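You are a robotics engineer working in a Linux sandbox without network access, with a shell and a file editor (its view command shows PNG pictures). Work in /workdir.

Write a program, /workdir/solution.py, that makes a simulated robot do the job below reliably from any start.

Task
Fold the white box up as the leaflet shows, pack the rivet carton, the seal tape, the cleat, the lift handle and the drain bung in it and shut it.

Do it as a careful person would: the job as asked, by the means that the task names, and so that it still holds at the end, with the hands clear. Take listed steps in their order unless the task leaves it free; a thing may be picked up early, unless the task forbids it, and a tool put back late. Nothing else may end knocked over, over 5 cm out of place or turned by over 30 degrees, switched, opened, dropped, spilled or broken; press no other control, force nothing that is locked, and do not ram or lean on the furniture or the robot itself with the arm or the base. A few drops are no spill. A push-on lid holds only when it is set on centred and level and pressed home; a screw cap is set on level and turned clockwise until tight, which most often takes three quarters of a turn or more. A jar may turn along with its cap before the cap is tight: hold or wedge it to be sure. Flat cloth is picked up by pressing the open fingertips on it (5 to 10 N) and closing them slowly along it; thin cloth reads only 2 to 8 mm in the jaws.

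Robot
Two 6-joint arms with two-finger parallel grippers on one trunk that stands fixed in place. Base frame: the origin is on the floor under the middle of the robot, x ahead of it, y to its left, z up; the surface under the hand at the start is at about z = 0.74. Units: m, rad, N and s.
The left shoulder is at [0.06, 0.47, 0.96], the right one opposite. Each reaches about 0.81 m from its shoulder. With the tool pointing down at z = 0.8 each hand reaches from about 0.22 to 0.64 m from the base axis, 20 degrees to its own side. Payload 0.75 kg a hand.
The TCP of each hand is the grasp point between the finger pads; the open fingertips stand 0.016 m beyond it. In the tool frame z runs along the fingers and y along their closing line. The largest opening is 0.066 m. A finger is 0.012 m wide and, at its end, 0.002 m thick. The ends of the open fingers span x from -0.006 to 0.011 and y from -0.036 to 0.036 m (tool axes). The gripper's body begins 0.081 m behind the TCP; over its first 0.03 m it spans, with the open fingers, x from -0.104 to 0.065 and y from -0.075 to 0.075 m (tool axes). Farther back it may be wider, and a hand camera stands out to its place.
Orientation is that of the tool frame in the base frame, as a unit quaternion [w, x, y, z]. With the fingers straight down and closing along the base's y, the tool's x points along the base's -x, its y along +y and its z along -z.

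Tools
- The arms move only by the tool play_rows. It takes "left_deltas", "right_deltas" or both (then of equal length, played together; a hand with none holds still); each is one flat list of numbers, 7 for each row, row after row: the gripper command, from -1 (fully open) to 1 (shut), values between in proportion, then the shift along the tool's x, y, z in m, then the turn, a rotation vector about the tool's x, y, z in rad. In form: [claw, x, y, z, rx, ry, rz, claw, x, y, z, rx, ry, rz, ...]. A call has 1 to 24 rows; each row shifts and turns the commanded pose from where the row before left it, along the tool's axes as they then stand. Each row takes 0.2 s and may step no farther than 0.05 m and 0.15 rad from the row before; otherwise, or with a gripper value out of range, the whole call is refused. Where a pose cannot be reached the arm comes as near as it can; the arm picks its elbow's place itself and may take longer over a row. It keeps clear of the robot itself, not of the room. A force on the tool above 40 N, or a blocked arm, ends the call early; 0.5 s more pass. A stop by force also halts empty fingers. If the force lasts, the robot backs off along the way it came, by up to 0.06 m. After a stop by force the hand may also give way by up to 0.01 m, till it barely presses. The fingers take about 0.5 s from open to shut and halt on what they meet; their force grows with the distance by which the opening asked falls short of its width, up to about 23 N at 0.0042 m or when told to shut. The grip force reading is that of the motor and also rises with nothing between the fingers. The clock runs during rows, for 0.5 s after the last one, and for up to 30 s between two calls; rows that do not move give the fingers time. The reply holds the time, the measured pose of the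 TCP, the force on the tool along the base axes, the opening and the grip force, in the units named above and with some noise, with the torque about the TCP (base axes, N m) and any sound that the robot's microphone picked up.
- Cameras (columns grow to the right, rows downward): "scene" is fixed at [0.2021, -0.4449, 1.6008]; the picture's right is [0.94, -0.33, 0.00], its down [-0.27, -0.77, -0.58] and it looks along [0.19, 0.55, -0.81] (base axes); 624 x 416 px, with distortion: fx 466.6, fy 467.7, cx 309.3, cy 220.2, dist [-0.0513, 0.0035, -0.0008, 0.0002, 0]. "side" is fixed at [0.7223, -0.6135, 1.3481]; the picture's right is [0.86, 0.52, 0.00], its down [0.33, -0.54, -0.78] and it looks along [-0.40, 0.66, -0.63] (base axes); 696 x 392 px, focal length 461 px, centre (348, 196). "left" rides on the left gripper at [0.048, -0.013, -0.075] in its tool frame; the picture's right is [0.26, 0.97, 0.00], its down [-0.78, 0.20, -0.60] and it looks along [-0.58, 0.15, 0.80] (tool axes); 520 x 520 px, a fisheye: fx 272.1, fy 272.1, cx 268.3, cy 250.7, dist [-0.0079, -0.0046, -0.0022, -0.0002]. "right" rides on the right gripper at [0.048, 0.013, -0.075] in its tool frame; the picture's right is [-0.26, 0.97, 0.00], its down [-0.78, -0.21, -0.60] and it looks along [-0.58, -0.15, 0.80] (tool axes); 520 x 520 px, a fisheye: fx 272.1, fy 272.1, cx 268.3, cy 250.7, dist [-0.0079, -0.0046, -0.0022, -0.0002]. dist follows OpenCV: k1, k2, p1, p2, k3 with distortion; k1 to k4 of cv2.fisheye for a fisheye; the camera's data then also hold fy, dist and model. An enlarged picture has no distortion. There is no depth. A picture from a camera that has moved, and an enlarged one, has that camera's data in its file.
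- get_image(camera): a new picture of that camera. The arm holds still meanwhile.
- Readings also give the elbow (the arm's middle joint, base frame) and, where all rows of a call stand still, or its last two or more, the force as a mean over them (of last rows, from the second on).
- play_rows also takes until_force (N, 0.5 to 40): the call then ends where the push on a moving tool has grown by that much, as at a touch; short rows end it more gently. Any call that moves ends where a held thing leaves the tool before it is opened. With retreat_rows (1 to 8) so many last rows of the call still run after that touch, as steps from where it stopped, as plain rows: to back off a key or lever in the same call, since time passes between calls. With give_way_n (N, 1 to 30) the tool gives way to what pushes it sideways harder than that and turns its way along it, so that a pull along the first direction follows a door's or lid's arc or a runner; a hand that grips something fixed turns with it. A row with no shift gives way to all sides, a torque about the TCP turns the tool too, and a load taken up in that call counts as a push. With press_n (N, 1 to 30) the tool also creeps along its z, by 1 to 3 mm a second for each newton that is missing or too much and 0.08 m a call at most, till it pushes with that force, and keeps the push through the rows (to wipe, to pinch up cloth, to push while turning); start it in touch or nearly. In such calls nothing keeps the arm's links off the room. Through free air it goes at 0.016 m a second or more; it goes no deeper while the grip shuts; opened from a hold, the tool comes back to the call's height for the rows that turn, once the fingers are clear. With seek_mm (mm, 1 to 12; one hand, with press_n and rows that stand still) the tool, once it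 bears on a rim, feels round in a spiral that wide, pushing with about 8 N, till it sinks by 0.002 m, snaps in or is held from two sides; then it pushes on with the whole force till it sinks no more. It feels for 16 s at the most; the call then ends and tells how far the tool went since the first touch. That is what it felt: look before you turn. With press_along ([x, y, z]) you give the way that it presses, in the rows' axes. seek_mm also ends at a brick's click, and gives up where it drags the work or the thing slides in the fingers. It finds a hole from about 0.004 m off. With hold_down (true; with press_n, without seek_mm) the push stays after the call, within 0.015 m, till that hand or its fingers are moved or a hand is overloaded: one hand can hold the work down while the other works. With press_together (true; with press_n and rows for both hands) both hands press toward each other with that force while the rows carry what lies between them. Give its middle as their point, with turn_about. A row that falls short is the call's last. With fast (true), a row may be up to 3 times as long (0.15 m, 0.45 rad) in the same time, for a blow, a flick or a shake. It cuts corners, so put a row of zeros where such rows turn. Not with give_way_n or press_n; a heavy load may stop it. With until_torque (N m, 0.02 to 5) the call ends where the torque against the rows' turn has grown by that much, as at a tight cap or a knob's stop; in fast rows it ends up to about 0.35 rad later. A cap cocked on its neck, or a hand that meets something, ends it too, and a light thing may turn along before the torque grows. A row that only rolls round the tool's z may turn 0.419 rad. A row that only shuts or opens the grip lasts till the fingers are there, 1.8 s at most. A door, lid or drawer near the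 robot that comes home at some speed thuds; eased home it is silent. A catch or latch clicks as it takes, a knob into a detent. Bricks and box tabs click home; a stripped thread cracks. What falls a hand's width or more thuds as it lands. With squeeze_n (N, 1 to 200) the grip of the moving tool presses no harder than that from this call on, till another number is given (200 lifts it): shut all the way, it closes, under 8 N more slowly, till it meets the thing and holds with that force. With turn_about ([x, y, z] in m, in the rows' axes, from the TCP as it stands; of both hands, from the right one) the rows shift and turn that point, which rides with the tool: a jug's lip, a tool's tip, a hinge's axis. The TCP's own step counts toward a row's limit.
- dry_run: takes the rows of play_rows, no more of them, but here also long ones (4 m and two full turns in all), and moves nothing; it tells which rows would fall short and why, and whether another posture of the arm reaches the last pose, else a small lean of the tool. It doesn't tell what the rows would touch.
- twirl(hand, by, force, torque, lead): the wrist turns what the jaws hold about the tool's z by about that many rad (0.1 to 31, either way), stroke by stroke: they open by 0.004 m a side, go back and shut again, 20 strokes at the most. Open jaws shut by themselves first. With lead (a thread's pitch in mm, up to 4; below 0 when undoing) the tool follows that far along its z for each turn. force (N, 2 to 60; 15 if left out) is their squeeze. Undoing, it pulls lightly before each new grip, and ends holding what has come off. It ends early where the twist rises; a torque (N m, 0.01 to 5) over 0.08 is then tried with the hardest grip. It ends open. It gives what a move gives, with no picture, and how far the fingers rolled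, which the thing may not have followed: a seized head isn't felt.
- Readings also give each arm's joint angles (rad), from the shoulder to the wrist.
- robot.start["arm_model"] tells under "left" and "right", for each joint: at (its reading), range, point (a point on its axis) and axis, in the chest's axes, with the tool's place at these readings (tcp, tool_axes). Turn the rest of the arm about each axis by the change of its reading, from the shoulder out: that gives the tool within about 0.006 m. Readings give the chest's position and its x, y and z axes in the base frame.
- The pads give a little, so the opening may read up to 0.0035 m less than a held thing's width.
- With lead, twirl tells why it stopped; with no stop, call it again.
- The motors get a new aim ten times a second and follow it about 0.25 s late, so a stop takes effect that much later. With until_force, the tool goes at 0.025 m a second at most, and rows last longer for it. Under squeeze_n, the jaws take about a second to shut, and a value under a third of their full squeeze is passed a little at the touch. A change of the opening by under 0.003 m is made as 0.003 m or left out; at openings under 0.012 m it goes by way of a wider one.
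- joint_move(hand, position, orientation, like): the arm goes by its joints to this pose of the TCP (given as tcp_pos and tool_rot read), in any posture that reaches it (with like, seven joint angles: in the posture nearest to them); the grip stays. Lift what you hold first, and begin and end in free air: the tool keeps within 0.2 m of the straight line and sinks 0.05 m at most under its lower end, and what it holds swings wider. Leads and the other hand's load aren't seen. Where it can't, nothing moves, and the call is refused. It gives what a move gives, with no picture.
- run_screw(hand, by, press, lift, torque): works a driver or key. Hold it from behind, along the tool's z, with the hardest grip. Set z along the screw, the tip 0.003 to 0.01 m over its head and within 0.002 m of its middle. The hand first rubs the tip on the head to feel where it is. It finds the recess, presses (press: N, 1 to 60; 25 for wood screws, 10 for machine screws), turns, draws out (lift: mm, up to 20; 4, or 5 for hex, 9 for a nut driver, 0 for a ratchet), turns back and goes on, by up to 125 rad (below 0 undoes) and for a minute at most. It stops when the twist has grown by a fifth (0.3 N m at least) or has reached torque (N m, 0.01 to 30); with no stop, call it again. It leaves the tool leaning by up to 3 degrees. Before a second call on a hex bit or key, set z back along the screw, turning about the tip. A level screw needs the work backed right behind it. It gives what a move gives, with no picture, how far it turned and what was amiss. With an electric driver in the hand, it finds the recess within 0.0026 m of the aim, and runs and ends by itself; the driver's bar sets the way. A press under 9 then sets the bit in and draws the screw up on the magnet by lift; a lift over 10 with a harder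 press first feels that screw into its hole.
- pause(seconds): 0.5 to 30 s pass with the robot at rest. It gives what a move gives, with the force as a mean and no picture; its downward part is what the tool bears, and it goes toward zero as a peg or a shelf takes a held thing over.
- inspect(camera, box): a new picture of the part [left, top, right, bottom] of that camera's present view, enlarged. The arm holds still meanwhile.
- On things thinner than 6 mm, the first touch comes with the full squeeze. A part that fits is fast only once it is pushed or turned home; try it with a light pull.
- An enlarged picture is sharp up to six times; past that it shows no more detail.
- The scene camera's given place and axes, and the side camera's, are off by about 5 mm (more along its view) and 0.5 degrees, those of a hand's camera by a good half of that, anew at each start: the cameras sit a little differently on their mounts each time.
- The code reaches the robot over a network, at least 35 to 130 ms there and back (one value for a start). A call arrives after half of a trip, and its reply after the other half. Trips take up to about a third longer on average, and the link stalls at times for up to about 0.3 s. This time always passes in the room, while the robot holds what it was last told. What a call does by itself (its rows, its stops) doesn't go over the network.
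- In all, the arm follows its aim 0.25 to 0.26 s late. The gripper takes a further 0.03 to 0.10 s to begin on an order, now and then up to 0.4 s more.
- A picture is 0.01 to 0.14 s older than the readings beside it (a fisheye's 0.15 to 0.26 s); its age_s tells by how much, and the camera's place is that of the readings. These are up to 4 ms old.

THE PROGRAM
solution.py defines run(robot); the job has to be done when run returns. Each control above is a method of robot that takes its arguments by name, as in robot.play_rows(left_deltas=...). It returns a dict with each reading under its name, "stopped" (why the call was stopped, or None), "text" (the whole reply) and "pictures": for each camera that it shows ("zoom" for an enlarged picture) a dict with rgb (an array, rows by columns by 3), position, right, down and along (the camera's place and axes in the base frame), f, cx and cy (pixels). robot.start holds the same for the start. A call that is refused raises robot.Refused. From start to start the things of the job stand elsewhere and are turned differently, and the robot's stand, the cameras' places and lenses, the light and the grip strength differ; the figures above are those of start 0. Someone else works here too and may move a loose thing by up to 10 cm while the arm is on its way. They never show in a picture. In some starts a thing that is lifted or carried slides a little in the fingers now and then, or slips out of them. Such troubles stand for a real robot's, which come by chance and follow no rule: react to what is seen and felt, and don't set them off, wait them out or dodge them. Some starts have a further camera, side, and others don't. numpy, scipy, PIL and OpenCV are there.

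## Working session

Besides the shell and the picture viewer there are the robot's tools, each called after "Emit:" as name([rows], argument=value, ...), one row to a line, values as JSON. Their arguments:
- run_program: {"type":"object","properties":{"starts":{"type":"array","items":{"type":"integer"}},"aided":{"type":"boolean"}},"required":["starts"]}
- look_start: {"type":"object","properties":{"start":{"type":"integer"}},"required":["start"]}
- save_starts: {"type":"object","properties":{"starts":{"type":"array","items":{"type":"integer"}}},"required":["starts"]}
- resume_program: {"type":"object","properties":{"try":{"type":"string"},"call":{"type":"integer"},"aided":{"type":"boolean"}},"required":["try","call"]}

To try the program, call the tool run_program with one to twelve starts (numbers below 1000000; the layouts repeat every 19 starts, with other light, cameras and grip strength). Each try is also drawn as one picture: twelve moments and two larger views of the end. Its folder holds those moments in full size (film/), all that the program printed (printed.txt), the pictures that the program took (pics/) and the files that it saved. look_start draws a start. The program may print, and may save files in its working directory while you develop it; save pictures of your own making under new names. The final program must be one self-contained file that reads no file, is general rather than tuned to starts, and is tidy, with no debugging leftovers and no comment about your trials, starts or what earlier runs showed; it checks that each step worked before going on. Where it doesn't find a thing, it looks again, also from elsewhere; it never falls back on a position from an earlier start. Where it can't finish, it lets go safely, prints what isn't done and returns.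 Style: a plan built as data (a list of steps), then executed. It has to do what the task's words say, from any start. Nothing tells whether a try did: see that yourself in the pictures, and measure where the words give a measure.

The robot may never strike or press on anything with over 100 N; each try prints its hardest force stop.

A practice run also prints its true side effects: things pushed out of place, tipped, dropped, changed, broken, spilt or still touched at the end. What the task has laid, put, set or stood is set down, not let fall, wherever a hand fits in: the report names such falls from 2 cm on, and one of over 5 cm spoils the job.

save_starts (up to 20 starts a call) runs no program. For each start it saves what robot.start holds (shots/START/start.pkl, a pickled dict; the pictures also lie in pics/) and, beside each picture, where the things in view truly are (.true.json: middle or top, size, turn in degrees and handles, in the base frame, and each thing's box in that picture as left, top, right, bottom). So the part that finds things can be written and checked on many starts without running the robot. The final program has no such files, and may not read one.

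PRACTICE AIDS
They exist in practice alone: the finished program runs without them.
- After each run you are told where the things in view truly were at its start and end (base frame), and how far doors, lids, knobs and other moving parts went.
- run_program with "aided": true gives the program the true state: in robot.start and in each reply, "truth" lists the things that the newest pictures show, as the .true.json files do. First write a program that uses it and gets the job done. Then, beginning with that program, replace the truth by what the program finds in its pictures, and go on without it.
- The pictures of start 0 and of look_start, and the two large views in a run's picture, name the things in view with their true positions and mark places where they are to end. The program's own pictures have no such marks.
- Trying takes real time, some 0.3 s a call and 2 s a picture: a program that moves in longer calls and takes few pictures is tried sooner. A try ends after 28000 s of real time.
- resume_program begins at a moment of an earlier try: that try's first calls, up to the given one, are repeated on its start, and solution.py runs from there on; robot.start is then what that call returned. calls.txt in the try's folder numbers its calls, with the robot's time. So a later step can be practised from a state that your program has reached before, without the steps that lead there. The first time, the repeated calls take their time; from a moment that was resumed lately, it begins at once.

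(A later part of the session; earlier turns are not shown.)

```bash
cd /workdir; cat dev/mk.py dev/parts.txt; echo ----; cat dev/all.py; echo ----; cat dev/devtools.py; echo ---; cat dev/ed.py; cat dev/x1.py | head -30
```

```text
import sys,base64,glob
exp=sys.argv[1]; st=''
if len(sys.argv)>2: st=base64.b64encode(open(sorted(glob.glob(f'runs/{sys.argv[2]}*/snap_{sys.argv[3]}.pkl'))[0],'rb').read()).decode()
parts=open('dev/parts.txt').read().split()
src=''.join(open(f'dev/{n}.py').read() for n in parts+['devtools',exp])+f'\nSTATE = "{st}"\n'
compile(src,'s','exec'); open('solution.py','w').write(src)
base vision body things rig moves packing job
----
def experiment(j):
    j.step = getattr(j, 'step', 0)
    while j.step < min(len(PLAN), UNTIL):
        what, step, args, creases = PLAN[j.step]
        for attempt in range(TRIES):
            j.attempt = attempt
            try:
                if attempt:
                    j.stand_back()
                    if j.box: j.find_box(creases)
                step(j, *args); break
            except Trouble as e:
                print('  TROUBLE', j.rig.robot.n, what, '-', str(e)[:100], [f.name for f in traceback.extract_tb(e.__traceback__) if hasattr(Job, f.name)])
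                if j.box: peek(0, 0, 0.25)
        else: return
        j.step += 1; snap(what)
UNTIL, TRIES = 99, 5
----


# ==== development harness (not part of the final program)
import pickle, base64, zlib, time, traceback
np.set_printoptions(precision=1, suppress=True, linewidth=200)
import builtins
_out = open('out.txt', 'w')
def print(*a, **k): builtins.print(*a, **k, file=_out, flush=True)
class Spy:
    def __init__(s, robot): s._r, s.start, s.Refused, s.n, s.log, s.rig = robot, robot.start, robot.Refused, 0, [], None
    def __getattr__(s, name):
        def call(**kw):
            r = getattr(s._r, name)(**kw); s.n += 1
            if name == 'play_rows':
                g = s.rig
                s.log.append(dict(kind='move', n=s.n, hands=[h for h in HANDS if h + '_deltas' in kw], r={k: v for k, v in r.items() if k not in ('pictures', 'truth')},
                    aims={h: g.aims[h].copy() for h in HANDS}, slide=dict(g.slide), trim=dict(g.trim), goal={h: dict(vars(g.goal[h])) for h in HANDS}))
                odd = [l for l in r['text'].split('\n') if not l.startswith(('time', 'left_', 'right_', 'chest', 'left joints', 'right joints', 'stops so far'))]
                if odd or r['stopped']: print('  !! call', s.n, odd, r['stopped'])
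            s.truth = r.get('truth')
            return r
        return call
_look = Rig.look
def look_logged(self, name, at=None, radius=None):
    v = _look(self, name, at, radius)
    v.n = self.robot.n; cv2.imwrite(f'p{v.n:03d}_{name}.jpg', v.rgb[:, :, ::-1], [1, 97])
    self.robot.log.append(dict(kind='pic', n=self.robot.n, name=name, q=v.q, t=v.t.copy(), given=v.given, f=v.f, c=v.c, model=v.model, dist=v.dist, truth=self.robot.truth,
        tips={h: self.tip(h) for h in HANDS}, gaps={h: self.gap(h) for h in HANDS}, box=(JOB.box.t.copy(), JOB.box.angles.copy()) if getattr(JOB, 'box', None) else None))
    return v
Rig.look = look_logged
JOB = None
def truth_line(est=False, loose=()):
    out = []
    for t in JOB.rig.robot.truth or []:
        if t['name'] == 'white box':
            c = np.array(t['centre']); b = JOB.box
            out.insert(0, f"off{((c - b.t[:3, 3]) @ rz(b.yaw) * 1000).round().astype(int)[:2]}{t['yaw'] - np.degrees(b.yaw):.0f}" + (f" tilt {t['tilt']}" if t['tilt'] else ''))
        elif 'now' in t and t['name'][10:] in TRUE_NAME:
            n = TRUE_NAME[t['name'][10:]]; wrong = est and abs(JOB.box[n] - t['now']) > 4
            if abs(t['now'] - LAST.get(n, 0)) > (1.2 if n in LID and LAST.get('lid', 0) > 50 else 3) or wrong or n in loose: out.append(f"{short(n)}={t['now']:.0f}" + (f"({JOB.box[n]:.0f})" if wrong else '')); LAST[n] = t['now']
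    return ' '.join(out[:1] + sorted(out[1:]))
def snap(tag):
    spy = JOB.rig.robot; JOB.rig.robot = None
    for l in JOB.rig.lenses.values(): l.rgb = np.zeros_like(l.rgb)
    def plain(o):
        if isinstance(o, dict): return {k: plain(v) for k, v in o.items()}
        if isinstance(o, (list, tuple)): return type(o)(plain(v) for v in o)
        if isinstance(o, View): return None
        if type(o).__name__ in globals() and hasattr(o, '__dict__'): return {'__cls': type(o).__name__, **plain(vars(o))}
        return o
    open(f'snap_{spy.n}.pkl', 'wb').write(zlib.compress(pickle.dumps((spy.n, plain(JOB))))); JOB.rig.robot = spy
    print(f'== snap {spy.n} {tag} t={JOB.rig.reply["time"]}')
def unplain(o):
    if isinstance(o, dict):
        d = {k: unplain(v) for k, v in o.items()}
        if '__cls' in d:
            x = object.__new__(globals()[d.pop('__cls')]); x.__dict__.update(d); return x
        return d
    if isinstance(o, (list, tuple)): return type(o)(unplain(v) for v in o)
    return o
def run(robot):
    global JOB
    spy = Spy(robot)
    if STATE:
        spy.n, d = pickle.loads(zlib.decompress(base64.b64decode(STATE))); JOB = unplain(d); JOB.rig.robot = spy
        for n, t in JOB.things.items():
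            if not hasattr(t, 'looks'): JOB.things[n] = Thing(*next(a for a in THINGS if a[0] == n)); JOB.things[n].t = t.t
    else: JOB = Job(spy)
    spy.rig = JOB.rig
    try: experiment(JOB)
    except Exception: print(*[l for l in traceback.format_exc().split("\n") if "~~" not in l and "^^" not in l][-8:], sep="\n")
    pickle.dump(spy.log, open('log.pkl', 'wb')); snap('end')
def show(tag, *hands):
    rig = JOB.rig
    print(rig.robot.n, tag, *[f"| {h[0]} {JOB.local(h)} e{(rig.tip(h)[:3,3]-rig.goal[h].p)@rz(JOB.box.yaw)*1000} F{np.array(rig.reply.get(h+'_mean force',rig.reply[h+'_ft_force']))@rz(JOB.box.yaw)} g{rig.gap(h)*1000:.1f}" for h in hands or HANDS])
def peek(u=0, v=0, r=0.2, cams=('scene',), w=20):
    for c in cams: JOB.rig.look(c, JOB.box.t[:3, 3] + rz(JOB.box.yaw) @ [u, v, w] / 1000, r) if r else JOB.rig.look(c)
    print('    pic', JOB.rig.robot.n, truth_line())
def true_angle(name):
    for t in JOB.rig.robot.truth or []:
        if t['name'] == 'white box ' + name: return t['now']
    return -1
TRUE_NAME = {'front wall': 'front', 'wall top': 'top', 'inner wall': 'inner', 'back wall': 'back', 'lid': 'lid', 'lid flap': 'flap'}
for a_, b_ in (('left', 'near'), ('right', 'far')):
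    TRUE_NAME.update({a_ + ' side': b_, a_ + ' front ear': b_ + ' front ear', a_ + ' back ear': b_ + ' back ear', a_ + ' lid wing': b_ + ' wing'})
def short(n): return ''.join(w[0] for w in n.split()) if ' ' in n else n
LAST = {}
_move = Rig.move
def move_checked(self, speed=0.1, rest=0, trims=None, squeeze=200, **paths):
    P = {h: paths.get(h, self.goal[h]) for h in HANDS}; P = {h: p if isinstance(p, list) else [p] for h, p in P.items()}; worst = (0,)
    for k in range(max(map(len, P.values()))):
        for n, v in self.rooms(**{h: p[min(k, len(p) - 1)] for h, p in P.items()}).items():
            if n.split()[0] in paths or n.startswith('the'): worst = min(worst, (round(v * 1000), n, k))
    if worst[0] < 0: print('  ?? call', self.robot.n + 1, worst, where())
    return _move(self, speed, rest, trims, squeeze, **paths)
Rig.move = move_checked

def where(): return '>'.join(f.name for f in traceback.extract_stack() if hasattr(Job, f.name))

def why(**paths):
    paths = {h: p if isinstance(p, list) else [p] for h, p in paths.items()}
    return '%d %s@%d' % min((round(v * 1000), n, k) for k in range(max(map(len, paths.values()))) for n, v in JOB.rig.rooms(**{h: p[min(k, len(p) - 1)] for h, p in paths.items()}).items())

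def compare(box, views, matched, sought, loose):
    T = [t for e in JOB.rig.robot.log[-len(views):] for t in e.get('truth') or []]
    JOB.rig.robot.truth = list({t['name']: t for t in T}.values()); old, JOB.box = JOB.box, box
    JOB.rig.robot.log[-1]['watch'] = (len(views), loose)
    print('    seen', JOB.rig.robot.n, f'{matched.sum()}/{sought.sum()}', *[f'{short(n)}~{JOB.box[n]:.0f}' for n in loose or ()], truth_line(True, loose or ())); JOB.box = old


def note_thing(thing, score, t):
    T = [x for e in JOB.rig.robot.log for x in e.get('truth') or [] if x['name'] == thing.name][-1:]
    print('    thing', JOB.rig.robot.n, thing.name, f'{score:.2f}', *[f"off{((x['centre'][:2] - t[:2, 3]) * 1000).round().astype(int)}{(x['yaw'] - np.degrees(np.arctan2(t[1, 0], t[0, 0])) + 90) % 180 - 90:.0f} tilt {x['tilt']}" for x in T])


def note_place(stay, best, paths):
    print('    place', round(stay * 1000), '>', round(best[0] * 1000), (best[1] * [1000, 1000, 57.3]).round(), [why(**p) for p in paths(JOB.box.put(*best[1]))])
---
def ed(name,*pairs):
    p=f'/workdir/dev/{name}.py'; s=open(p).read()
    for a,b in zip(pairs[::2],pairs[1::2]):
        if a not in s: print('MISSING in',name,':',a[:70])
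        s=s.replace(a,b)
    open(p,'w').write(s)
def put(name,text):
    """replace (or append) the functions / methods given in text, by name"""
    import re
    p=f'/workdir/dev/{name}.py'; s=open(p).read()
    text=text.strip('\n'); ind=re.match(r' *',text).group()
    last=None
    for blk in re.split(rf'\n+(?={ind}(?:def|class) )',text):
        head=re.match(rf'{ind}(def|class) \w+',blk).group()
        m=re.search(rf'^{head}\b.*?(?=\n+ {{0,{len(ind)}}}[^ \n]|\n*\Z)',s,re.S|re.M)
        if m: s=s[:m.start()]+blk+s[m.end():]; last=m.start()+len(blk)
        elif last: blk=('\n\n' if ind else '\n\n\n')+blk; s=s[:last]+blk+s[last:]; last+=len(blk)
        else: s=s.rstrip('\n')+('\n\n' if ind else '\n\n\n')+blk+'\n'
    open(p,'w').write(s)
def cut(name,*fns):
    import re
    p=f'/workdir/dev/{name}.py'; s=open(p).read()
    for fn in fns:
        ind=re.search(rf'^( *)(def|class) {fn}\b',s,re.M).group(1)
        s=re.sub(rf'^{ind}(def|class) {fn}\b.*?(\n+(?= {{0,{len(ind)}}}[^ \n])|\Z)','',s,count=1,flags=re.S|re.M)
    open(p,'w').write(s)
def experiment(j):
    j.step = getattr(j, 'step', 0)
    while j.step < min(len(PLAN), UNTIL):
        what, step, args, creases = PLAN[j.step]
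        for attempt in range(TRIES):
            try:
                if attempt:
                    j.stand_back()
                    if j.box: j.find_box(creases)
                step(j, *args); break
            except Trouble as e:
                print('  TROUBLE', j.rig.robot.n, what, '-', str(e)[:100], [f.name for f in traceback.extract_tb(e.__traceback__) if hasattr(Job, f.name)])
                if j.box: peek(0, 0, 0.25)
        else: return
        j.step += 1; snap(what)
UNTIL, TRIES = 99, 5
_all = experiment
def experiment(j):
    j.box = j.box.copy({"front": 52, "top": 56, "inner": 36}); j.step -= 1
    j.find_box(FRONT)
    _all(j)
```

```bash
cd /workdir; P=runs/110_start333/pics; python3 dev/mont.py 3 420 $P/071_zoom.png $P/072_left.png $P/073_zoom.png $P/091_zoom.png $P/092_left.png $P/093_zoom.png $P/124_zoom.png $P/125_left.png $P/126_zoom.png
```

```text
(no output)
```

View /workdir/pics/a.png

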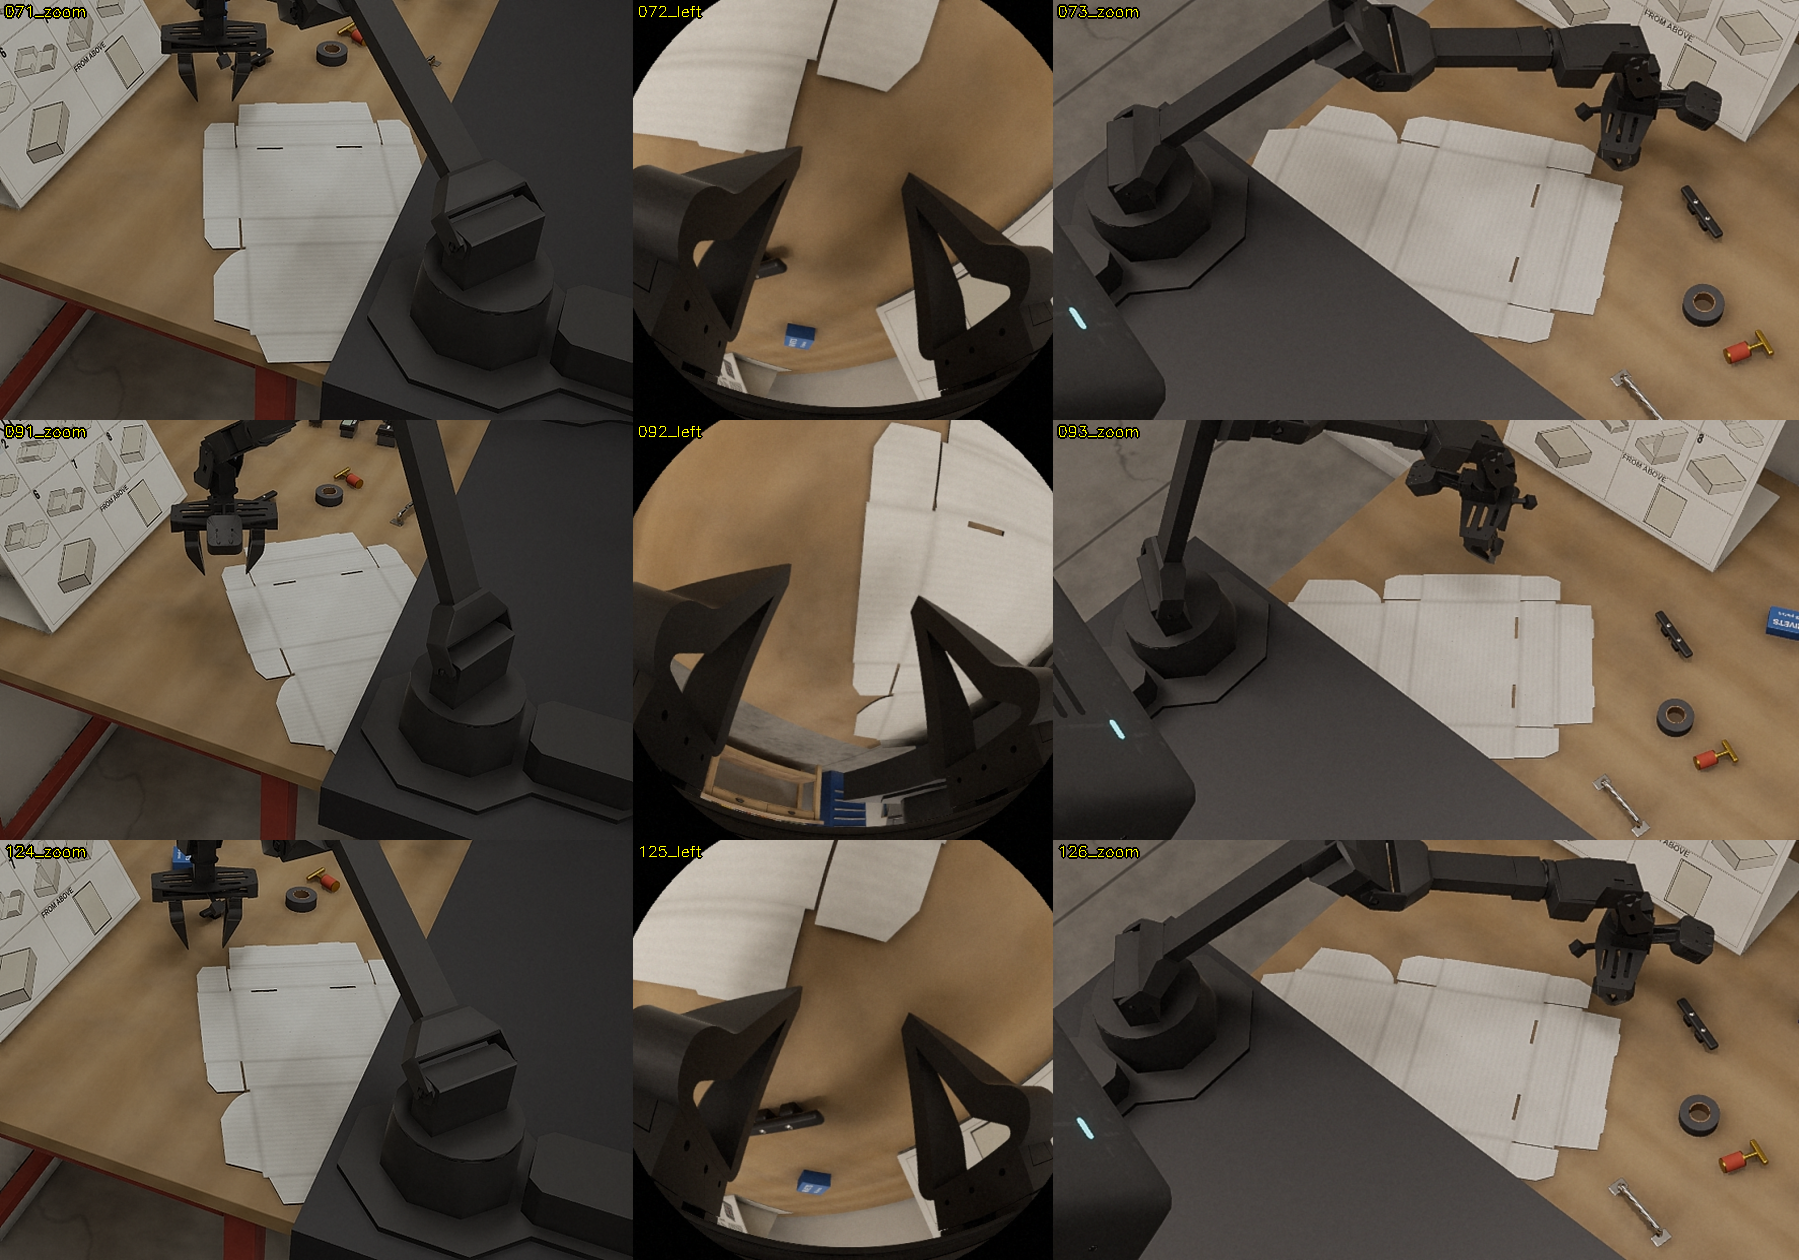

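```bash
cd /workdir; cp -r dev /tmp/dev_ctx16; cat > dev/x5.py <<'E'
_creep = Rig.creep
def creep(self, hand, goals):
    for k, goal in enumerate(goals):
        self.move(speed=0.03, trims={hand: self.trim[hand] + 0.5 * (k > 0) * self.miss(hand)}, **{hand: goal})
        show('creep', hand)
        if k in (0, 3, len(goals) - 1): peek(r=0, cams=[hand])
    peek(120, -135, 0.05, cams=['side'], w=10)
Rig.creep = creep
E
sed 's/UNTIL, TRIES = 99, 5/UNTIL, TRIES = 2, 2/' dev/all.py >> dev/x5.py; python3 dev/mk.py x5; cat dev/o.sh; cat dev/t.sh; sed -n 174,213p /tmp/solution_109.py; sed -n 577,631p /tmp/solution_109.py
```

```text
#!/bin/bash
# o.sh [cols h] [pic numbers...] : print the last run's output and make a montage
d=${D:-$(ls -d runs/* | tail -1)}; echo $d; [ -z "$Q" ] && cut -c1-${W:-190} $d/out.txt | sed -E 's/ [a-z ]+=-?0\b//g'
if [ $# -ge 2 ]; then c=$1; h=$2; shift 2; if [ $# -gt 0 ]; then f=$(for n in "$@"; do ls $d/p$(printf %03d $n)_*; done); else f=$(ls $d/p[0-9]*.jpg); fi; python3 dev/mont.py $c $h $f; fi
# t.sh RUNPREFIX : troubles only
for d in runs/$1*; do echo "# ${d#runs/} $(grep '== snap' $d/out.txt | tail -2 | head -1 | cut -c9-)"; grep -E "TROUBLE|Error|File|\?\?|!!" $d/out.txt | grep -v "click\|(left hand): the held thing left" | grep -vE "\(-[0-6], " | sed -E 's/^ *//; s/ +/ /g; s/\(the readings.*//' | cut -c1-${W:-140}; done
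# ---------------------------------------------------------------- the box and how it is seen
TABLE, BOARD = 0.74, 0.003
UP = np.array([0.0, 0.0, 1.0])


def box_panels():
    """Each panel: parent, a point of its crease, the way out from it, outline (mm), cut edges."""
    def both(half):
        return half + [(-u, v) for u, v in half[::-1]]

    tabs = [(99.2, -132.5), (95.8, -179.7), (73.5, -179.7), (71.5, -182.7), (40.5, -182.7), (38.5, -179.7)]
    out = {
        "base": (None, (0, 0), (1, 0), both([(101.5, -76.5), (101.5, 76.5)]), []),
        "front": ("base", (0, -76.5), (0, -1), both([(103, -76.5), (103, -125.6)]), [0, 2]),
        "top": ("front", (0, -125.6), (0, -1), both([(99.2, -125.6), (99.2, -132.5)]), [0, 2]),
        "inner": ("top", (0, -132.5), (0, -1), both(tabs), range(11)),
        "back": ("base", (0, 76.5), (0, 1), both([(101.8, 76.5), (101.8, 125.6)]), [0, 2]),
        "lid": ("back", (0, 125.6), (0, 1), both([(96.5, 125.6), (96.5, 268.5)]), []),
        "flap": ("lid", (0, 268.5), (0, 1), both([(92.7, 268.5), (81, 310)]), [0, 1, 2]),
    }
    for s, name in ((-1, "near"), (1, "far")):
        def at(points):
            return [(s * u, v) for u, v in points]
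        out[name] = ("base", (s * 101.5, 0), (s, 0), at([(101.5, -74), (151, -74), (151, 74), (101.5, 74)]), [1])
        out[name + " front ear"] = (name, (s * 127, -73), (0, -1), at(
            [(105.2, -73), (105.2, -133.5), (139, -133.5), (149.2, -113.5), (149.2, -73)]), range(4))
        out[name + " back ear"] = (name, (s * 127, 73), (0, 1), at(
            [(105, 73), (105, 129.6), (139, 129.6), (149.2, 109.6), (149.2, 73)]), range(4))
        out[name + " wing"] = ("lid", (s * 96.5, 197), (s, 0), at(
            [(96.5, 132), (104.5, 133.5), (113.5, 138.5), (122, 148.5), (130, 160), (138.5, 177), (138.5, 246.5),
             (96.5, 263)]), range(7))
    return out


PANELS = box_panels()
NAMES = list(PANELS)
INDEX = {name: k for k, name in enumerate(NAMES)}
OUTLINES = [np.array(PANELS[name][3], float) / 1000 for name in NAMES]


class Calibration:
    """How the arms and the cameras truly stand, from sightings of the flat blank."""
    ARM = np.array([0.006] * 3 + [0.04] * 3 + [0.005] * 3 + [0.006] * 3 + [0.0004] * 3 + [0.003] * 3)
    FIXED = np.array([0.006] * 3 + [0.008] * 3)

    def __init__(self, start):
        self.mount = {h: inv(read_pose(start, h)) @ Camera(start["pictures"][h]).t for h in HANDS}
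        self.x = {name: np.zeros(18 if name in HANDS else 6) for name in start["pictures"]}
        self.fingers = {h: np.eye(4) for h in HANDS}
        self.sightings, self.places = [], []

    def footing(self, hand):
        x, pivot = self.x[hand], np.array([0.3, 0.15 * SIDE[hand], 0.85])
        r = rotm(x[9:12])
        return pose(x[6:9] + pivot - r @ pivot, r)

    def tool(self, hand, q):
        return self.footing(hand) @ fk(hand, q + self.x[hand][:6]) @ self.fingers[hand]

    def joints(self, hand, tool):
        return ik(hand, inv(self.footing(hand)) @ tool @ inv(self.fingers[hand])) - self.x[hand][:6]

    def camera(self, name, q, given):
        if name in HANDS:
            x = self.x[name]
            return self.footing(name) @ fk(name, q + x[:6]) @ pose(x[12:15], rotm(x[15:])) @ self.mount[name]
        return nudged(given, self.x[name])

    def add(self, views, box):
        """Take in pictures of the flat blank lying near box; returns its place and the cameras that saw it."""
        used = []
        for v in views:
            v.t = self.camera(v.name, v.q, v.given)
            seen = sight_blank(v, box)
            if seen:
                self.sightings.append((v.name, v.q, v.given, len(self.places), *seen))
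                used.append(v.name)
        if not used:
            return box, used
        self.places.append([*box.t[:2, 3], box.yaw])
        sigma = np.concatenate([self.ARM if name in HANDS else self.FIXED for name in self.x])
        cuts = np.cumsum([len(x) for x in self.x.values()])

        def misfit(y):
            *parts, places = np.split(y, cuts)
            self.x, self.places = dict(zip(self.x, parts)), places.reshape(-1, 3).tolist()
            boxes = [Box(*p).t for p in self.places]
            return np.concatenate([root @ difference(boxes[k] @ rel, self.camera(name, q, given))
                                   for name, q, given, k, rel, root in self.sightings] + [y[:len(sigma)] / sigma])

        y = np.concatenate(list(self.x.values()) + self.places)
        misfit(least_squares(misfit, y, loss="soft_l1", f_scale=2, x_scale=0.01, max_nfev=25, ftol=1e-4).x)
        return Box(*self.places[-1]), used
```

Emit:
run_program(starts=[333], aided=true)

```text
start 333: the program ran to its end; ended at 214 s after 130 calls; force stops 0; side effects: none; picture: runs/111_start333/film.png
truly, at the start (base frame, m): white box middle [0.361, 0.203, 0.741], turned 33.0 degrees; rivet carton middle [0.633, -0.126, 0.75], turned 114.0 degrees; white box inside top [0.36, 0.205, 0.743], turned 33.0 degrees; seal tape middle [0.407, -0.085, 0.749], turned -85.0 degrees; cleat middle [0.513, -0.008, 0.749], turned 67.0 degrees; lift handle middle [0.262, -0.1, 0.75], turned -104.0 degrees; drain bung middle [0.391, -0.158, 0.75], turned -30.0 degrees; white box left side middle [0.255, 0.135, 0.741], turned to 0.0 degrees (shut 90.0, open 0.0); white box front wall middle [0.416, 0.118, 0.741], turned to -0.0 degrees (shut 90.0, open 0.0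); white box back wall middle [0.306, 0.288, 0.741], turned to -0.0 degrees (shut 90.0, open 0.0); white box left front ear middle [0.31, 0.049, 0.741], turned to -0.0 degrees (shut 90.0, open 0.0); white box left back ear middle [0.2, 0.22, 0.741], turned to 0.0 degrees (shut 90.0, open 0.0); lamp rocker middle [0.37, -0.33, 0.759], turned -87.0 degrees; white box wall top middle [0.431, 0.095, 0.741], turned to -0.0 degrees (shut 90.0, open 0.0); white box inner wall middle [0.445, 0.071, 0.741], turned to -0.0 degrees (shut 90.0, open 0.0); white box right side middle [0.467, 0.271, 0.741], turned to 0.0 degrees (shut 90.0, open 0.0)
truly, at the end (base frame, m): white box middle [0.271, 0.192, 0.742], turned 44.0 degrees; rivet carton middle [0.633, -0.126, 0.75], turned 114.0 degrees; white box inside top [0.27, 0.193, 0.743], turned 44.0 degrees; seal tape middle [0.407, -0.085, 0.749], turned -85.0 degrees; cleat middle [0.513, -0.008, 0.749], turned 67.0 degrees; lift handle middle [0.262, -0.1, 0.75], turned -104.0 degrees; drain bung middle [0.391, -0.158, 0.75], turned -30.0 degrees; white box right side middle [0.362, 0.28, 0.742], turned to -0.0 degrees (shut 90.0, open 0.0); white box right front ear middle [0.433, 0.206, 0.742], turned to 0.4 degrees (shut 90.0, open 0.0); white box right back ear middle [0.291, 0.352, 0.742], turned to 0.0 degrees (shut 90.0, open 0.0); white box front wall middle [0.342, 0.119, 0.742], turned to 0.0 degrees (shut 90.0, open 0.0); white box wall top middle [0.361, 0.099, 0.742], turned to -0.0 degrees (shut 90.0, open 0.0); white box inner wall middle [0.38, 0.079, 0.742], turned to 0.0 degrees (shut 90.0, open 0.0); white box back wall middle [0.201, 0.264, 0.742], turned to -0.0 degrees (shut 90.0, open 0.0); white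 box right lid wing middle [0.215, 0.416, 0.742], turned to 0.0 degrees (shut 90.0, open 0.0); white box lid middle [0.134, 0.333, 0.741], turned to 0.0 degrees (shut 90.0, open 0.0)
truly, parts that move: white box left side turns from 90 (shut) to 0 (open) degrees: 0 at the start, 0 to 0.4 on the way, 0.4 at the end; white box front wall turns from 90 (shut) to 0 (open) degrees: -0 at the start, -0.1 to -0 on the way, 0 at the end; white box back wall turns from 90 (shut) to 0 (open) degrees: -0 at the start, -0.2 to -0 on the way, -0 at the end; white box left front ear turns from 90 (shut) to 0 (open) degrees: -0 at the start, -0 to -0 on the way, 0 at the end; white box left back ear turns from 90 (shut) to 0 (open) degrees: 0 at the start, 0 to 0 on the way, 0 at the end; white box wall top turns from 90 (shut) to 0 (open) degrees: -0 at the start, -0 to -0 on the way, -0 at the end; white box inner wall turns from 90 (shut) to 0 (open) degrees: -0 at the start, -0 to 0.1 on the way, 0 at the end; white box right side turns from 90 (shut) to 0 (open) degrees: 0 at the start, -0.4 to 0 on the way, -0 at the end
```

```bash
cd /workdir; cp /tmp/solution_109.py solution.py; grep -v "thing " runs/111_start333/out.txt | cut -c1-170; ls runs/111_start333/*.jpg | xargs -n1 basename | tr '\n' ' '; echo; for d in runs/10[0-8]*; do [ -f $d/out.txt ] && grep -h -E "notch|roll \|" $d/out.txt | head -2 | sed "s|^|${d#runs/} |" | cut -c1-130; done | tail -36
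```

```text
== snap 40 find the blank and the things t=77.0
    place -22 > 5 [315. 220.  17.] ['7 left joints@0', '8 right joints@0']
   fingers 0.4 0.1
    seen 53 873/981 off[-2  3]0
    place 0 > 6 [315. 220.  17.] ['7 left joints@0', '8 right joints@0']
   fingers 0.6 0.3
    seen 64 822/951 off[-1  3]-0
    seen 69 730/769 off[-1  2]-0
71 creep | l [ 127.5 -157.9   -0.2] e[ 0.2  0.1 -1.2] F[ 4.8 -8.4 -3.2] g50.0
    pic 72 off[-1  2]-0
73 creep | l [ 128.  -153.1    0.5] e[ 0.7 -0.1 -0.5] F[ 4.2 -8.  -2. ] g50.0
74 creep | l [ 127.2 -149.5    0.1] e[-0.1 -0.5 -0.9] F[ 4.  -7.8 -2.7] g50.0
75 creep | l [ 127.1 -144.8    0.8] e[-0.2  0.2 -0.2] F[ 4.  -8.1 -3.3] g50.0
    pic 76 off[-1  2]-0
77 creep | l [ 127.4 -141.4    1.5] e[ 0.1 -0.4  0.5] F[ 3.5 -7.6 -2.4] g50.0
78 creep | l [ 126.9 -136.1    1.4] e[-0.4 -0.1  0.4] F[ 4.5 -6.9 -3. ] g50.0
79 creep | l [ 126.9 -130.7    1.2] e[-0.4 -0.7  0.2] F[ 3.4 -7.2 -3.6] g50.0
    pic 80 off[-2  3]1
    pic 81 off[-2  3]1
82 notch | l [ 127.3 -128.9   -0.5] e[-0.   0.6 -0.5] F[ 3.7 -7.   1.8] g49.7
84 roll | l [ 115.5 -126.5   10.2] e[-1.6  4.  -6.4] F[ 2.6  1.8 19.6] g24.8
    pic 85 off[-26  -3]12
    seen 91 803/916 far~-0 off[0 2]0 far=0
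  TROUBLE 91 fold the far side up - the side did not come off the table ['fold_side', 'start_side']
    pic 92 off[0 2]0
    seen 102 1143/1273 far~-1 ffe~0 fbe~0 off[0 2]0 far=0 fbe=0
    seen 107 674/723 off[0 2]0
109 creep | l [ 128.1 -158.2   -0. ] e[-0.3 -0.2 -1. ] F[ 2.6 -7.9 -2.5] g50.0
    pic 110 off[0 2]0
111 creep | l [ 127.5 -153.9    0.1] e[-0.9 -0.9 -0.9] F[ 3.  -8.1 -2. ] g50.0
112 creep | l [ 128.5 -148.4    0.5] e[ 0.1  0.6 -0.5] F[ 1.8 -6.6 -2.6] g50.0
113 creep | l [ 128.2 -145.2    0.2] e[-0.2 -0.2 -0.8] F[ 2.2 -6.4 -3.9] g50.0
    pic 114 off[0 2]0
115 creep | l [ 127.3 -141.6    0.4] e[-1.1 -0.6 -0.6] F[ 1.9 -7.3 -2.5] g50.0
116 creep | l [ 128.6 -136.1    0.9] e[ 0.2 -0.1 -0.1] F[ 3.3 -7.1 -3. ] g50.0
117 creep | l [ 128.  -130.1    1.7] e[-0.4 -0.1  0.7] F[ 2.2 -7.6 -2.5] g50.0
    pic 118 off[-1  3]0
    pic 119 off[-1  3]0
120 notch | l [ 128.  -128.5    0.2] e[-0.4  1.   0.2] F[ 0.5 -4.2 -0.6] g50.0
122 roll | l [ 114.8 -127.3   10.4] e[-2.3  3.2 -6.2] F[ 1.8  8.9 22.3] g24.6
    pic 123 off[-24   0]11
    seen 129 775/867 far~-0 off[0 2]-0 far=-0
  TROUBLE 129 fold the far side up - the side did not come off the table ['fold_side', 'start_side']
    pic 130 off[0 2]-0
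== snap 130 end t=211.7
p002_scene.jpg p003_side.jpg p005_left.jpg p007_left.jpg p009_left.jpg p011_left.jpg p013_left.jpg p016_left.jpg p018_left.jpg p021_right.jpg p023_right.jpg p025_right.jpg p027_right.jpg p030_right.jpg p032_right.jpg p035_right.jpg p037_right.jpg p039_right.jpg p050_scene.jpg p051_right.jpg p052_left.jpg p053_side.jpg p061_scene.jpg p062_right.jpg p063_left.jpg p064_side.jpg p067_scene.jpg p068_left.jpg p069_side.jpg p072_left.jpg p076_left.jpg p080_left.jpg p081_side.jpg p085_left.jpg p089_scene.jpg p090_left.jpg p091_side.jpg p092_scene.jpg p096_left.jpg p098_right.jpg p099_scene.jpg p100_right.jpg p101_left.jpg p102_side.jpg p105_scene.jpg p106_left.jpg p107_side.jpg p110_left.jpg p114_left.jpg p118_left.jpg p119_side.jpg p123_left.jpg p127_scene.jpg p128_left.jpg p129_side.jpg p130_scene.jpg 
100_start286 67 notch | l [ 126.7 -128.5    0.5] e[-0.6  1.   0.5] F[ 2.8 -4.   0.7] g50.0
100_start286 68 roll | l [ 112.4 -128.    13.2] e[-4.8  2.5 -3.4] F[-3.1  6.6 26.5] g33.7
100_start287 65 notch | l [ 127.3 -130.     0.4] e[-0.  -0.5  0.4] F[ 6.1 -6.9 -0.5] g50.0
100_start287 66 roll | l [ 112.4 -126.1   13.9] e[-4.7  4.4 -2.8] F[-5.9  8.3 28.6] g34.2
100_start290 65 notch | l [ 125.8 -130.6    0.2] e[-1.5 -1.1  0.2] F[ 6.1 -4.9 -0.9] g49.6
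100_start290 66 roll | l [ 110.2 -128.    13.3] e[-7.   2.5 -3.3] F[-6.9  7.8 27.8] g32.4
100_start292 66 notch | l [ 125.4 -127.4    0.3] e[-1.9  2.1  0.3] F[-0.6  0.5 -1.2] g50.2
100_start292 67 roll | l [ 113.3 -127.7   12.6] e[-3.8  2.8 -4. ] F[-0.4  6.3 23.4] g33.1
100_start293 74 notch | l [ 127.4 -129.3    0.2] e[0.1 0.2 0.2] F[ 2.8 -4.9  2.3] g50.2
100_start293 75 roll | l [ 113.2 -127.4   13.8] e[-3.9  3.1 -2.8] F[-3.2  7.8 27.4] g33.6
100_start295 66 notch | l [ 127.2 -128.6   -0.3] e[-0.1  0.9 -0.3] F[ 2.3 -6.   1.9] g50.0
100_start295 67 roll | l [ 117.1 -126.3   13.8] e[-0.   4.2 -2.8] F[ 0.4  6.  25.5] g34.0
100_start298 65 notch | l [ 125.5 -130.     0.7] e[-1.8 -0.5  0.7] F[ 1.5 -2.5 -0.9] g49.9
100_start298 66 roll | l [ 111.2 -128.1   11.6] e[-5.9  2.4 -5. ] F[-4.6  9.1 28.2] g26.9
100_start301 80 notch | l [ 126.  -129.     0.8] e[-1.3  0.5  0.8] F[-1.   0.5  0.8] g50.0
100_start301 82 roll | l [ 110.3 -128.1   10.6] e[-6.8  2.4 -6. ] F[-3.   3.4 23. ] g24.5
100_start302 66 notch | l [ 126.9 -129.7    0.6] e[-0.4 -0.2  0.6] F[ 2.6 -7.  -0.4] g49.9
100_start302 67 roll | l [ 115.6 -126.7   14.4] e[-1.5  3.8 -2.2] F[ 0.9  4.8 24.5] g34.9
102_start305 68 notch | l [ 126.  -129.7    0.4] e[-1.3 -0.2  0.4] F[ 2.6 -2.6 -1.5] g50.0
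102_start305 69 roll | l [ 112.8 -127.    13.8] e[-4.3  3.5 -2.8] F[-3.7  7.8 27.5] g34.2
102_start312 79 notch | l [ 126.7 -128.4   -0.4] e[-0.6  1.1 -0.4] F[ 4.5 -5.6  0.2] g49.9
102_start312 80 roll | l [ 112.3 -125.3   11.2] e[-4.9  5.2 -5.4] F[-2.1  6.  23.6] g26.7
104_start305 66 notch | l [ 126.9 -129.3    1.1] e[-0.4  0.2  1.1] F[ 2.  -3.7  0.1] g50.0
104_start305 67 roll | l [ 112.3 -127.3   13.9] e[-4.9  3.2 -2.8] F[-4.4  7.4 27.4] g34.3
104_start312 80 notch | l [ 126.4 -128.3    0.2] e[-0.9  1.2  0.2] F[ 5.6 -6.8  1.6] g49.9
104_start312 82 roll | l [ 114.6 -124.7   10. ] e[-2.5  5.8 -6.6] F[-0.7  4.6 22.1] g24.8
108_start316 79 notch | l [ 126.7 -129.1    0.5] e[-0.6  0.4  0.5] F[ 5.3 -4.9  0.6] g49.9
108_start316 80 roll | l [ 110.3 -128.4   12.3] e[-6.8  2.1 -4.3] F[-3.4  4.9 25. ] g28.1
108_start319 78 notch | l [ 128.1 -129.9    0. ] e[ 0.8 -0.4  0. ] F[ 2.1 -3.1 -1.1] g49.9
108_start319 79 roll | l [ 112.3 -127.8   10.8] e[-4.8  2.7 -5.8] F[-1.7  6.  24.2] g26.5
108_start321 68 notch | l [ 126.5 -127.3    0.4] e[-0.8  2.2  0.4] F[-1.9  2.7  1.1] g49.9
108_start321 69 roll | l [ 115.9 -126.4   13.5] e[-1.2  4.1 -3.2] F[ 0.1  6.  24.4] g34.5
108_start322 67 notch | l [ 125.8 -128.     0.8] e[-1.5  1.5  0.8] F[-3.   3.8  0.3] g49.9
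108_start322 69 roll | l [ 116.6 -127.3   10.7] e[-0.5  3.2 -6. ] F[ 1.1  3.2 21.5] g24.7
108_start324 68 notch | l [ 127.  -130.     0.7] e[-0.3 -0.5  0.7] F[ 2.8 -4.1 -0.7] g50.0
108_start324 69 roll | l [ 112.1 -129.2   13.5] e[-5.   1.3 -3.1] F[-3.7  6.1 26.4] g33.6
```

```bash
cd /workdir; python3 - <<'E'
import sys,cv2; sys.path.insert(0,'dev')
from mont import mont
d='runs/111_start333/'
ims=[];names=[]
for n in ['068_left','072_left','076_left','080_left','085_left','081_side','118_left','123_left','119_side']:
    i=cv2.imread(d+'p'+n+'.jpg')
    if 'left' in n: i=i[110:290,140:420]
    ims.append(i); names.append(n)
mont(ims,3,400,names=names)
E
```

```text
(no output)
```

View /workdir/pics/a.png

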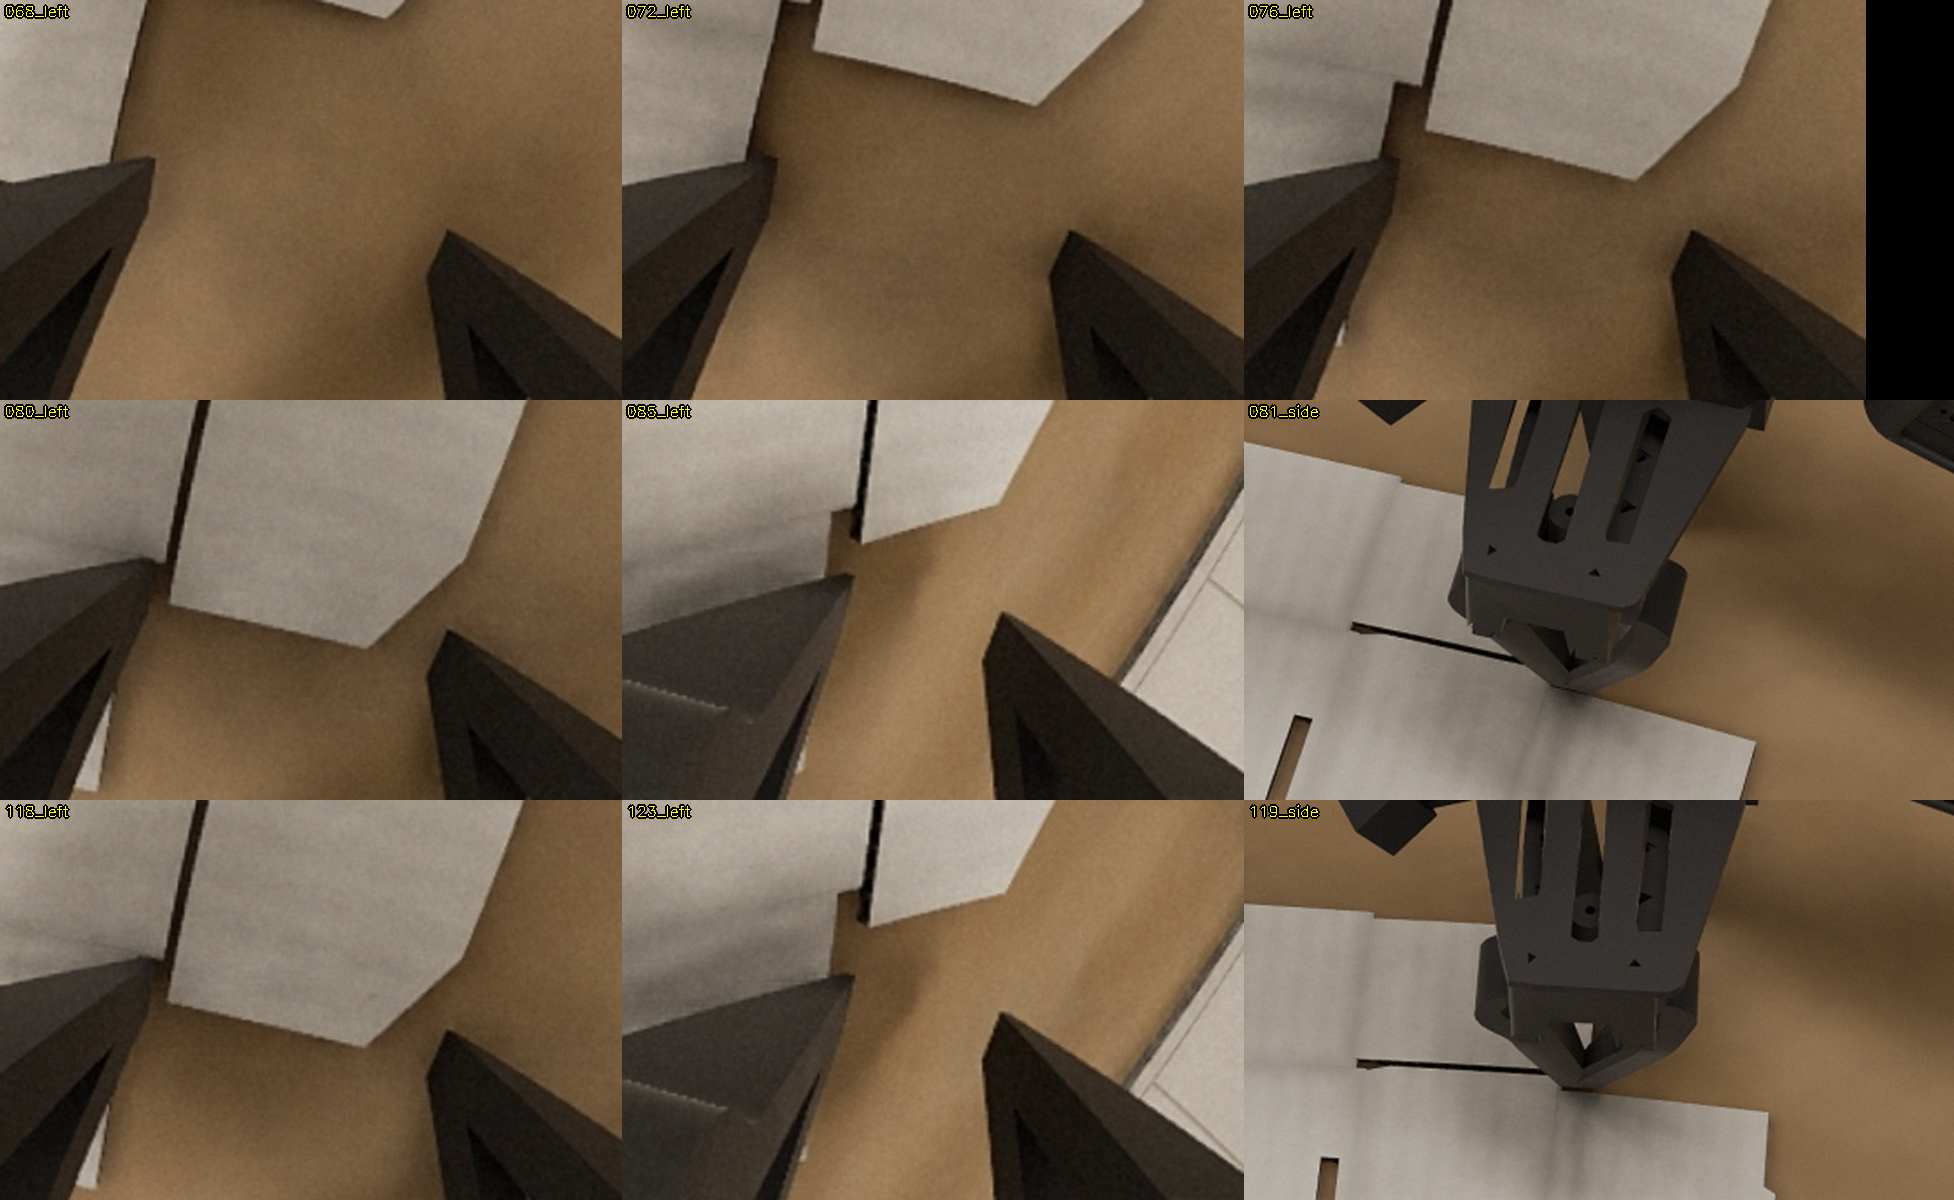

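```bash
cd /workdir; python3 - <<'E'
import sys; sys.path.insert(0,'dev')
from ed import *
put('moves','''
def ear_pinch(box, s, u=105.2, v=-130.5, gap=36, force=5, skew=7):
    """The jaws across the end of a flat front ear, the inner finger at u, in the slit beside it.

    They stand askew, as the ear's outer edge slants and would squeeze out of square jaws.
    """
    out, back = polar(gap / 2, skew) + polar(5.5, 90 + skew) - [0, 5.5]
    return at(box, (s * (u + out), v - back, 0 if force else 1), -UP, 90 - s * skew, gap, -force * UP)
''')
E
cat > dev/x5.py <<'E'
_creep = Rig.creep
def creep(self, hand, goals):
    _creep(self, hand, goals); peek(r=0, cams=[hand])
Rig.creep = creep
E
sed 's/UNTIL, TRIES = 99, 5/UNTIL, TRIES = 3, 2/' dev/all.py >> dev/x5.py; python3 dev/mk.py x5; grep -n "ear_pinch" dev/{moves,job,packing}.py | cut -c1-150
echo "old rolls (far / near):"; for d in runs/10[0248]*; do [ -f $d/out.txt ] && echo ${d#runs/} $(grep -h -E "roll \|" $d/out.txt | sed -E 's/.* l \[ *(-?)[0-9].* g/\1/'); done
```

```text
dev/moves.py:42:def ear_pinch(box, s, u=105.2, v=-130.5, gap=36, force=5, skew=7):
dev/moves.py:53:    return [swung(box, SIDES[s], ear_pinch(box, s), a).but(gap=0.028, push=rz(box.yaw) @ [-0.4 * s, 0, -1] * force)
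dev/job.py:234:        self.make_room(lambda box: [{"left": [ear_pinch(box, s, 105, -166, 50, 0)] + ear_roll(box, s, (25, 48))},
dev/job.py:237:        self.go("left", ear_pinch(self.box, s, 105, -166, 50, 0), 0.014)
dev/job.py:240:        rig.move(speed=0.03, left=ear_pinch(box, s, 105, -164, 50, 0))
dev/job.py:241:        rig.creep("left", [ear_pinch(box, s, slit, v, 50, 0) for v in (-158, -153, -149, -145, -141, -136, -130)])
dev/job.py:242:        rig.move(speed=0.03, left=ear_pinch(box, s, slit, -129.5, 50))
dev/job.py:244:        rig.move(speed=0.06, rest=3, left=[ear_pinch(box, s, 104).but(gap=0.028)] * 2 + ear_roll(box, s, [5], 8)
old rolls (far / near):
100_start275 33.0 -33.0
100_start286 33.7 -33.5
100_start287 34.2 -34.6
100_start290 32.4 -33.1
100_start292 33.1 -33.1
100_start293 33.6 -33.8
100_start295 34.0 -33.8
100_start298 26.9 -34.6
100_start301 24.5 -34.6
100_start302 34.9 -34.9
102_start305 34.2 -34.6
102_start312 26.7 -23.7
104_start305 34.3 -34.6
104_start312 24.8 24.8 -33.4
108_start316 28.1 -33.9
108_start319 26.5 -34.5
108_start321 34.5 -34.5
108_start322 24.7 34.3 -34.3
108_start324 33.6 -33.4
```

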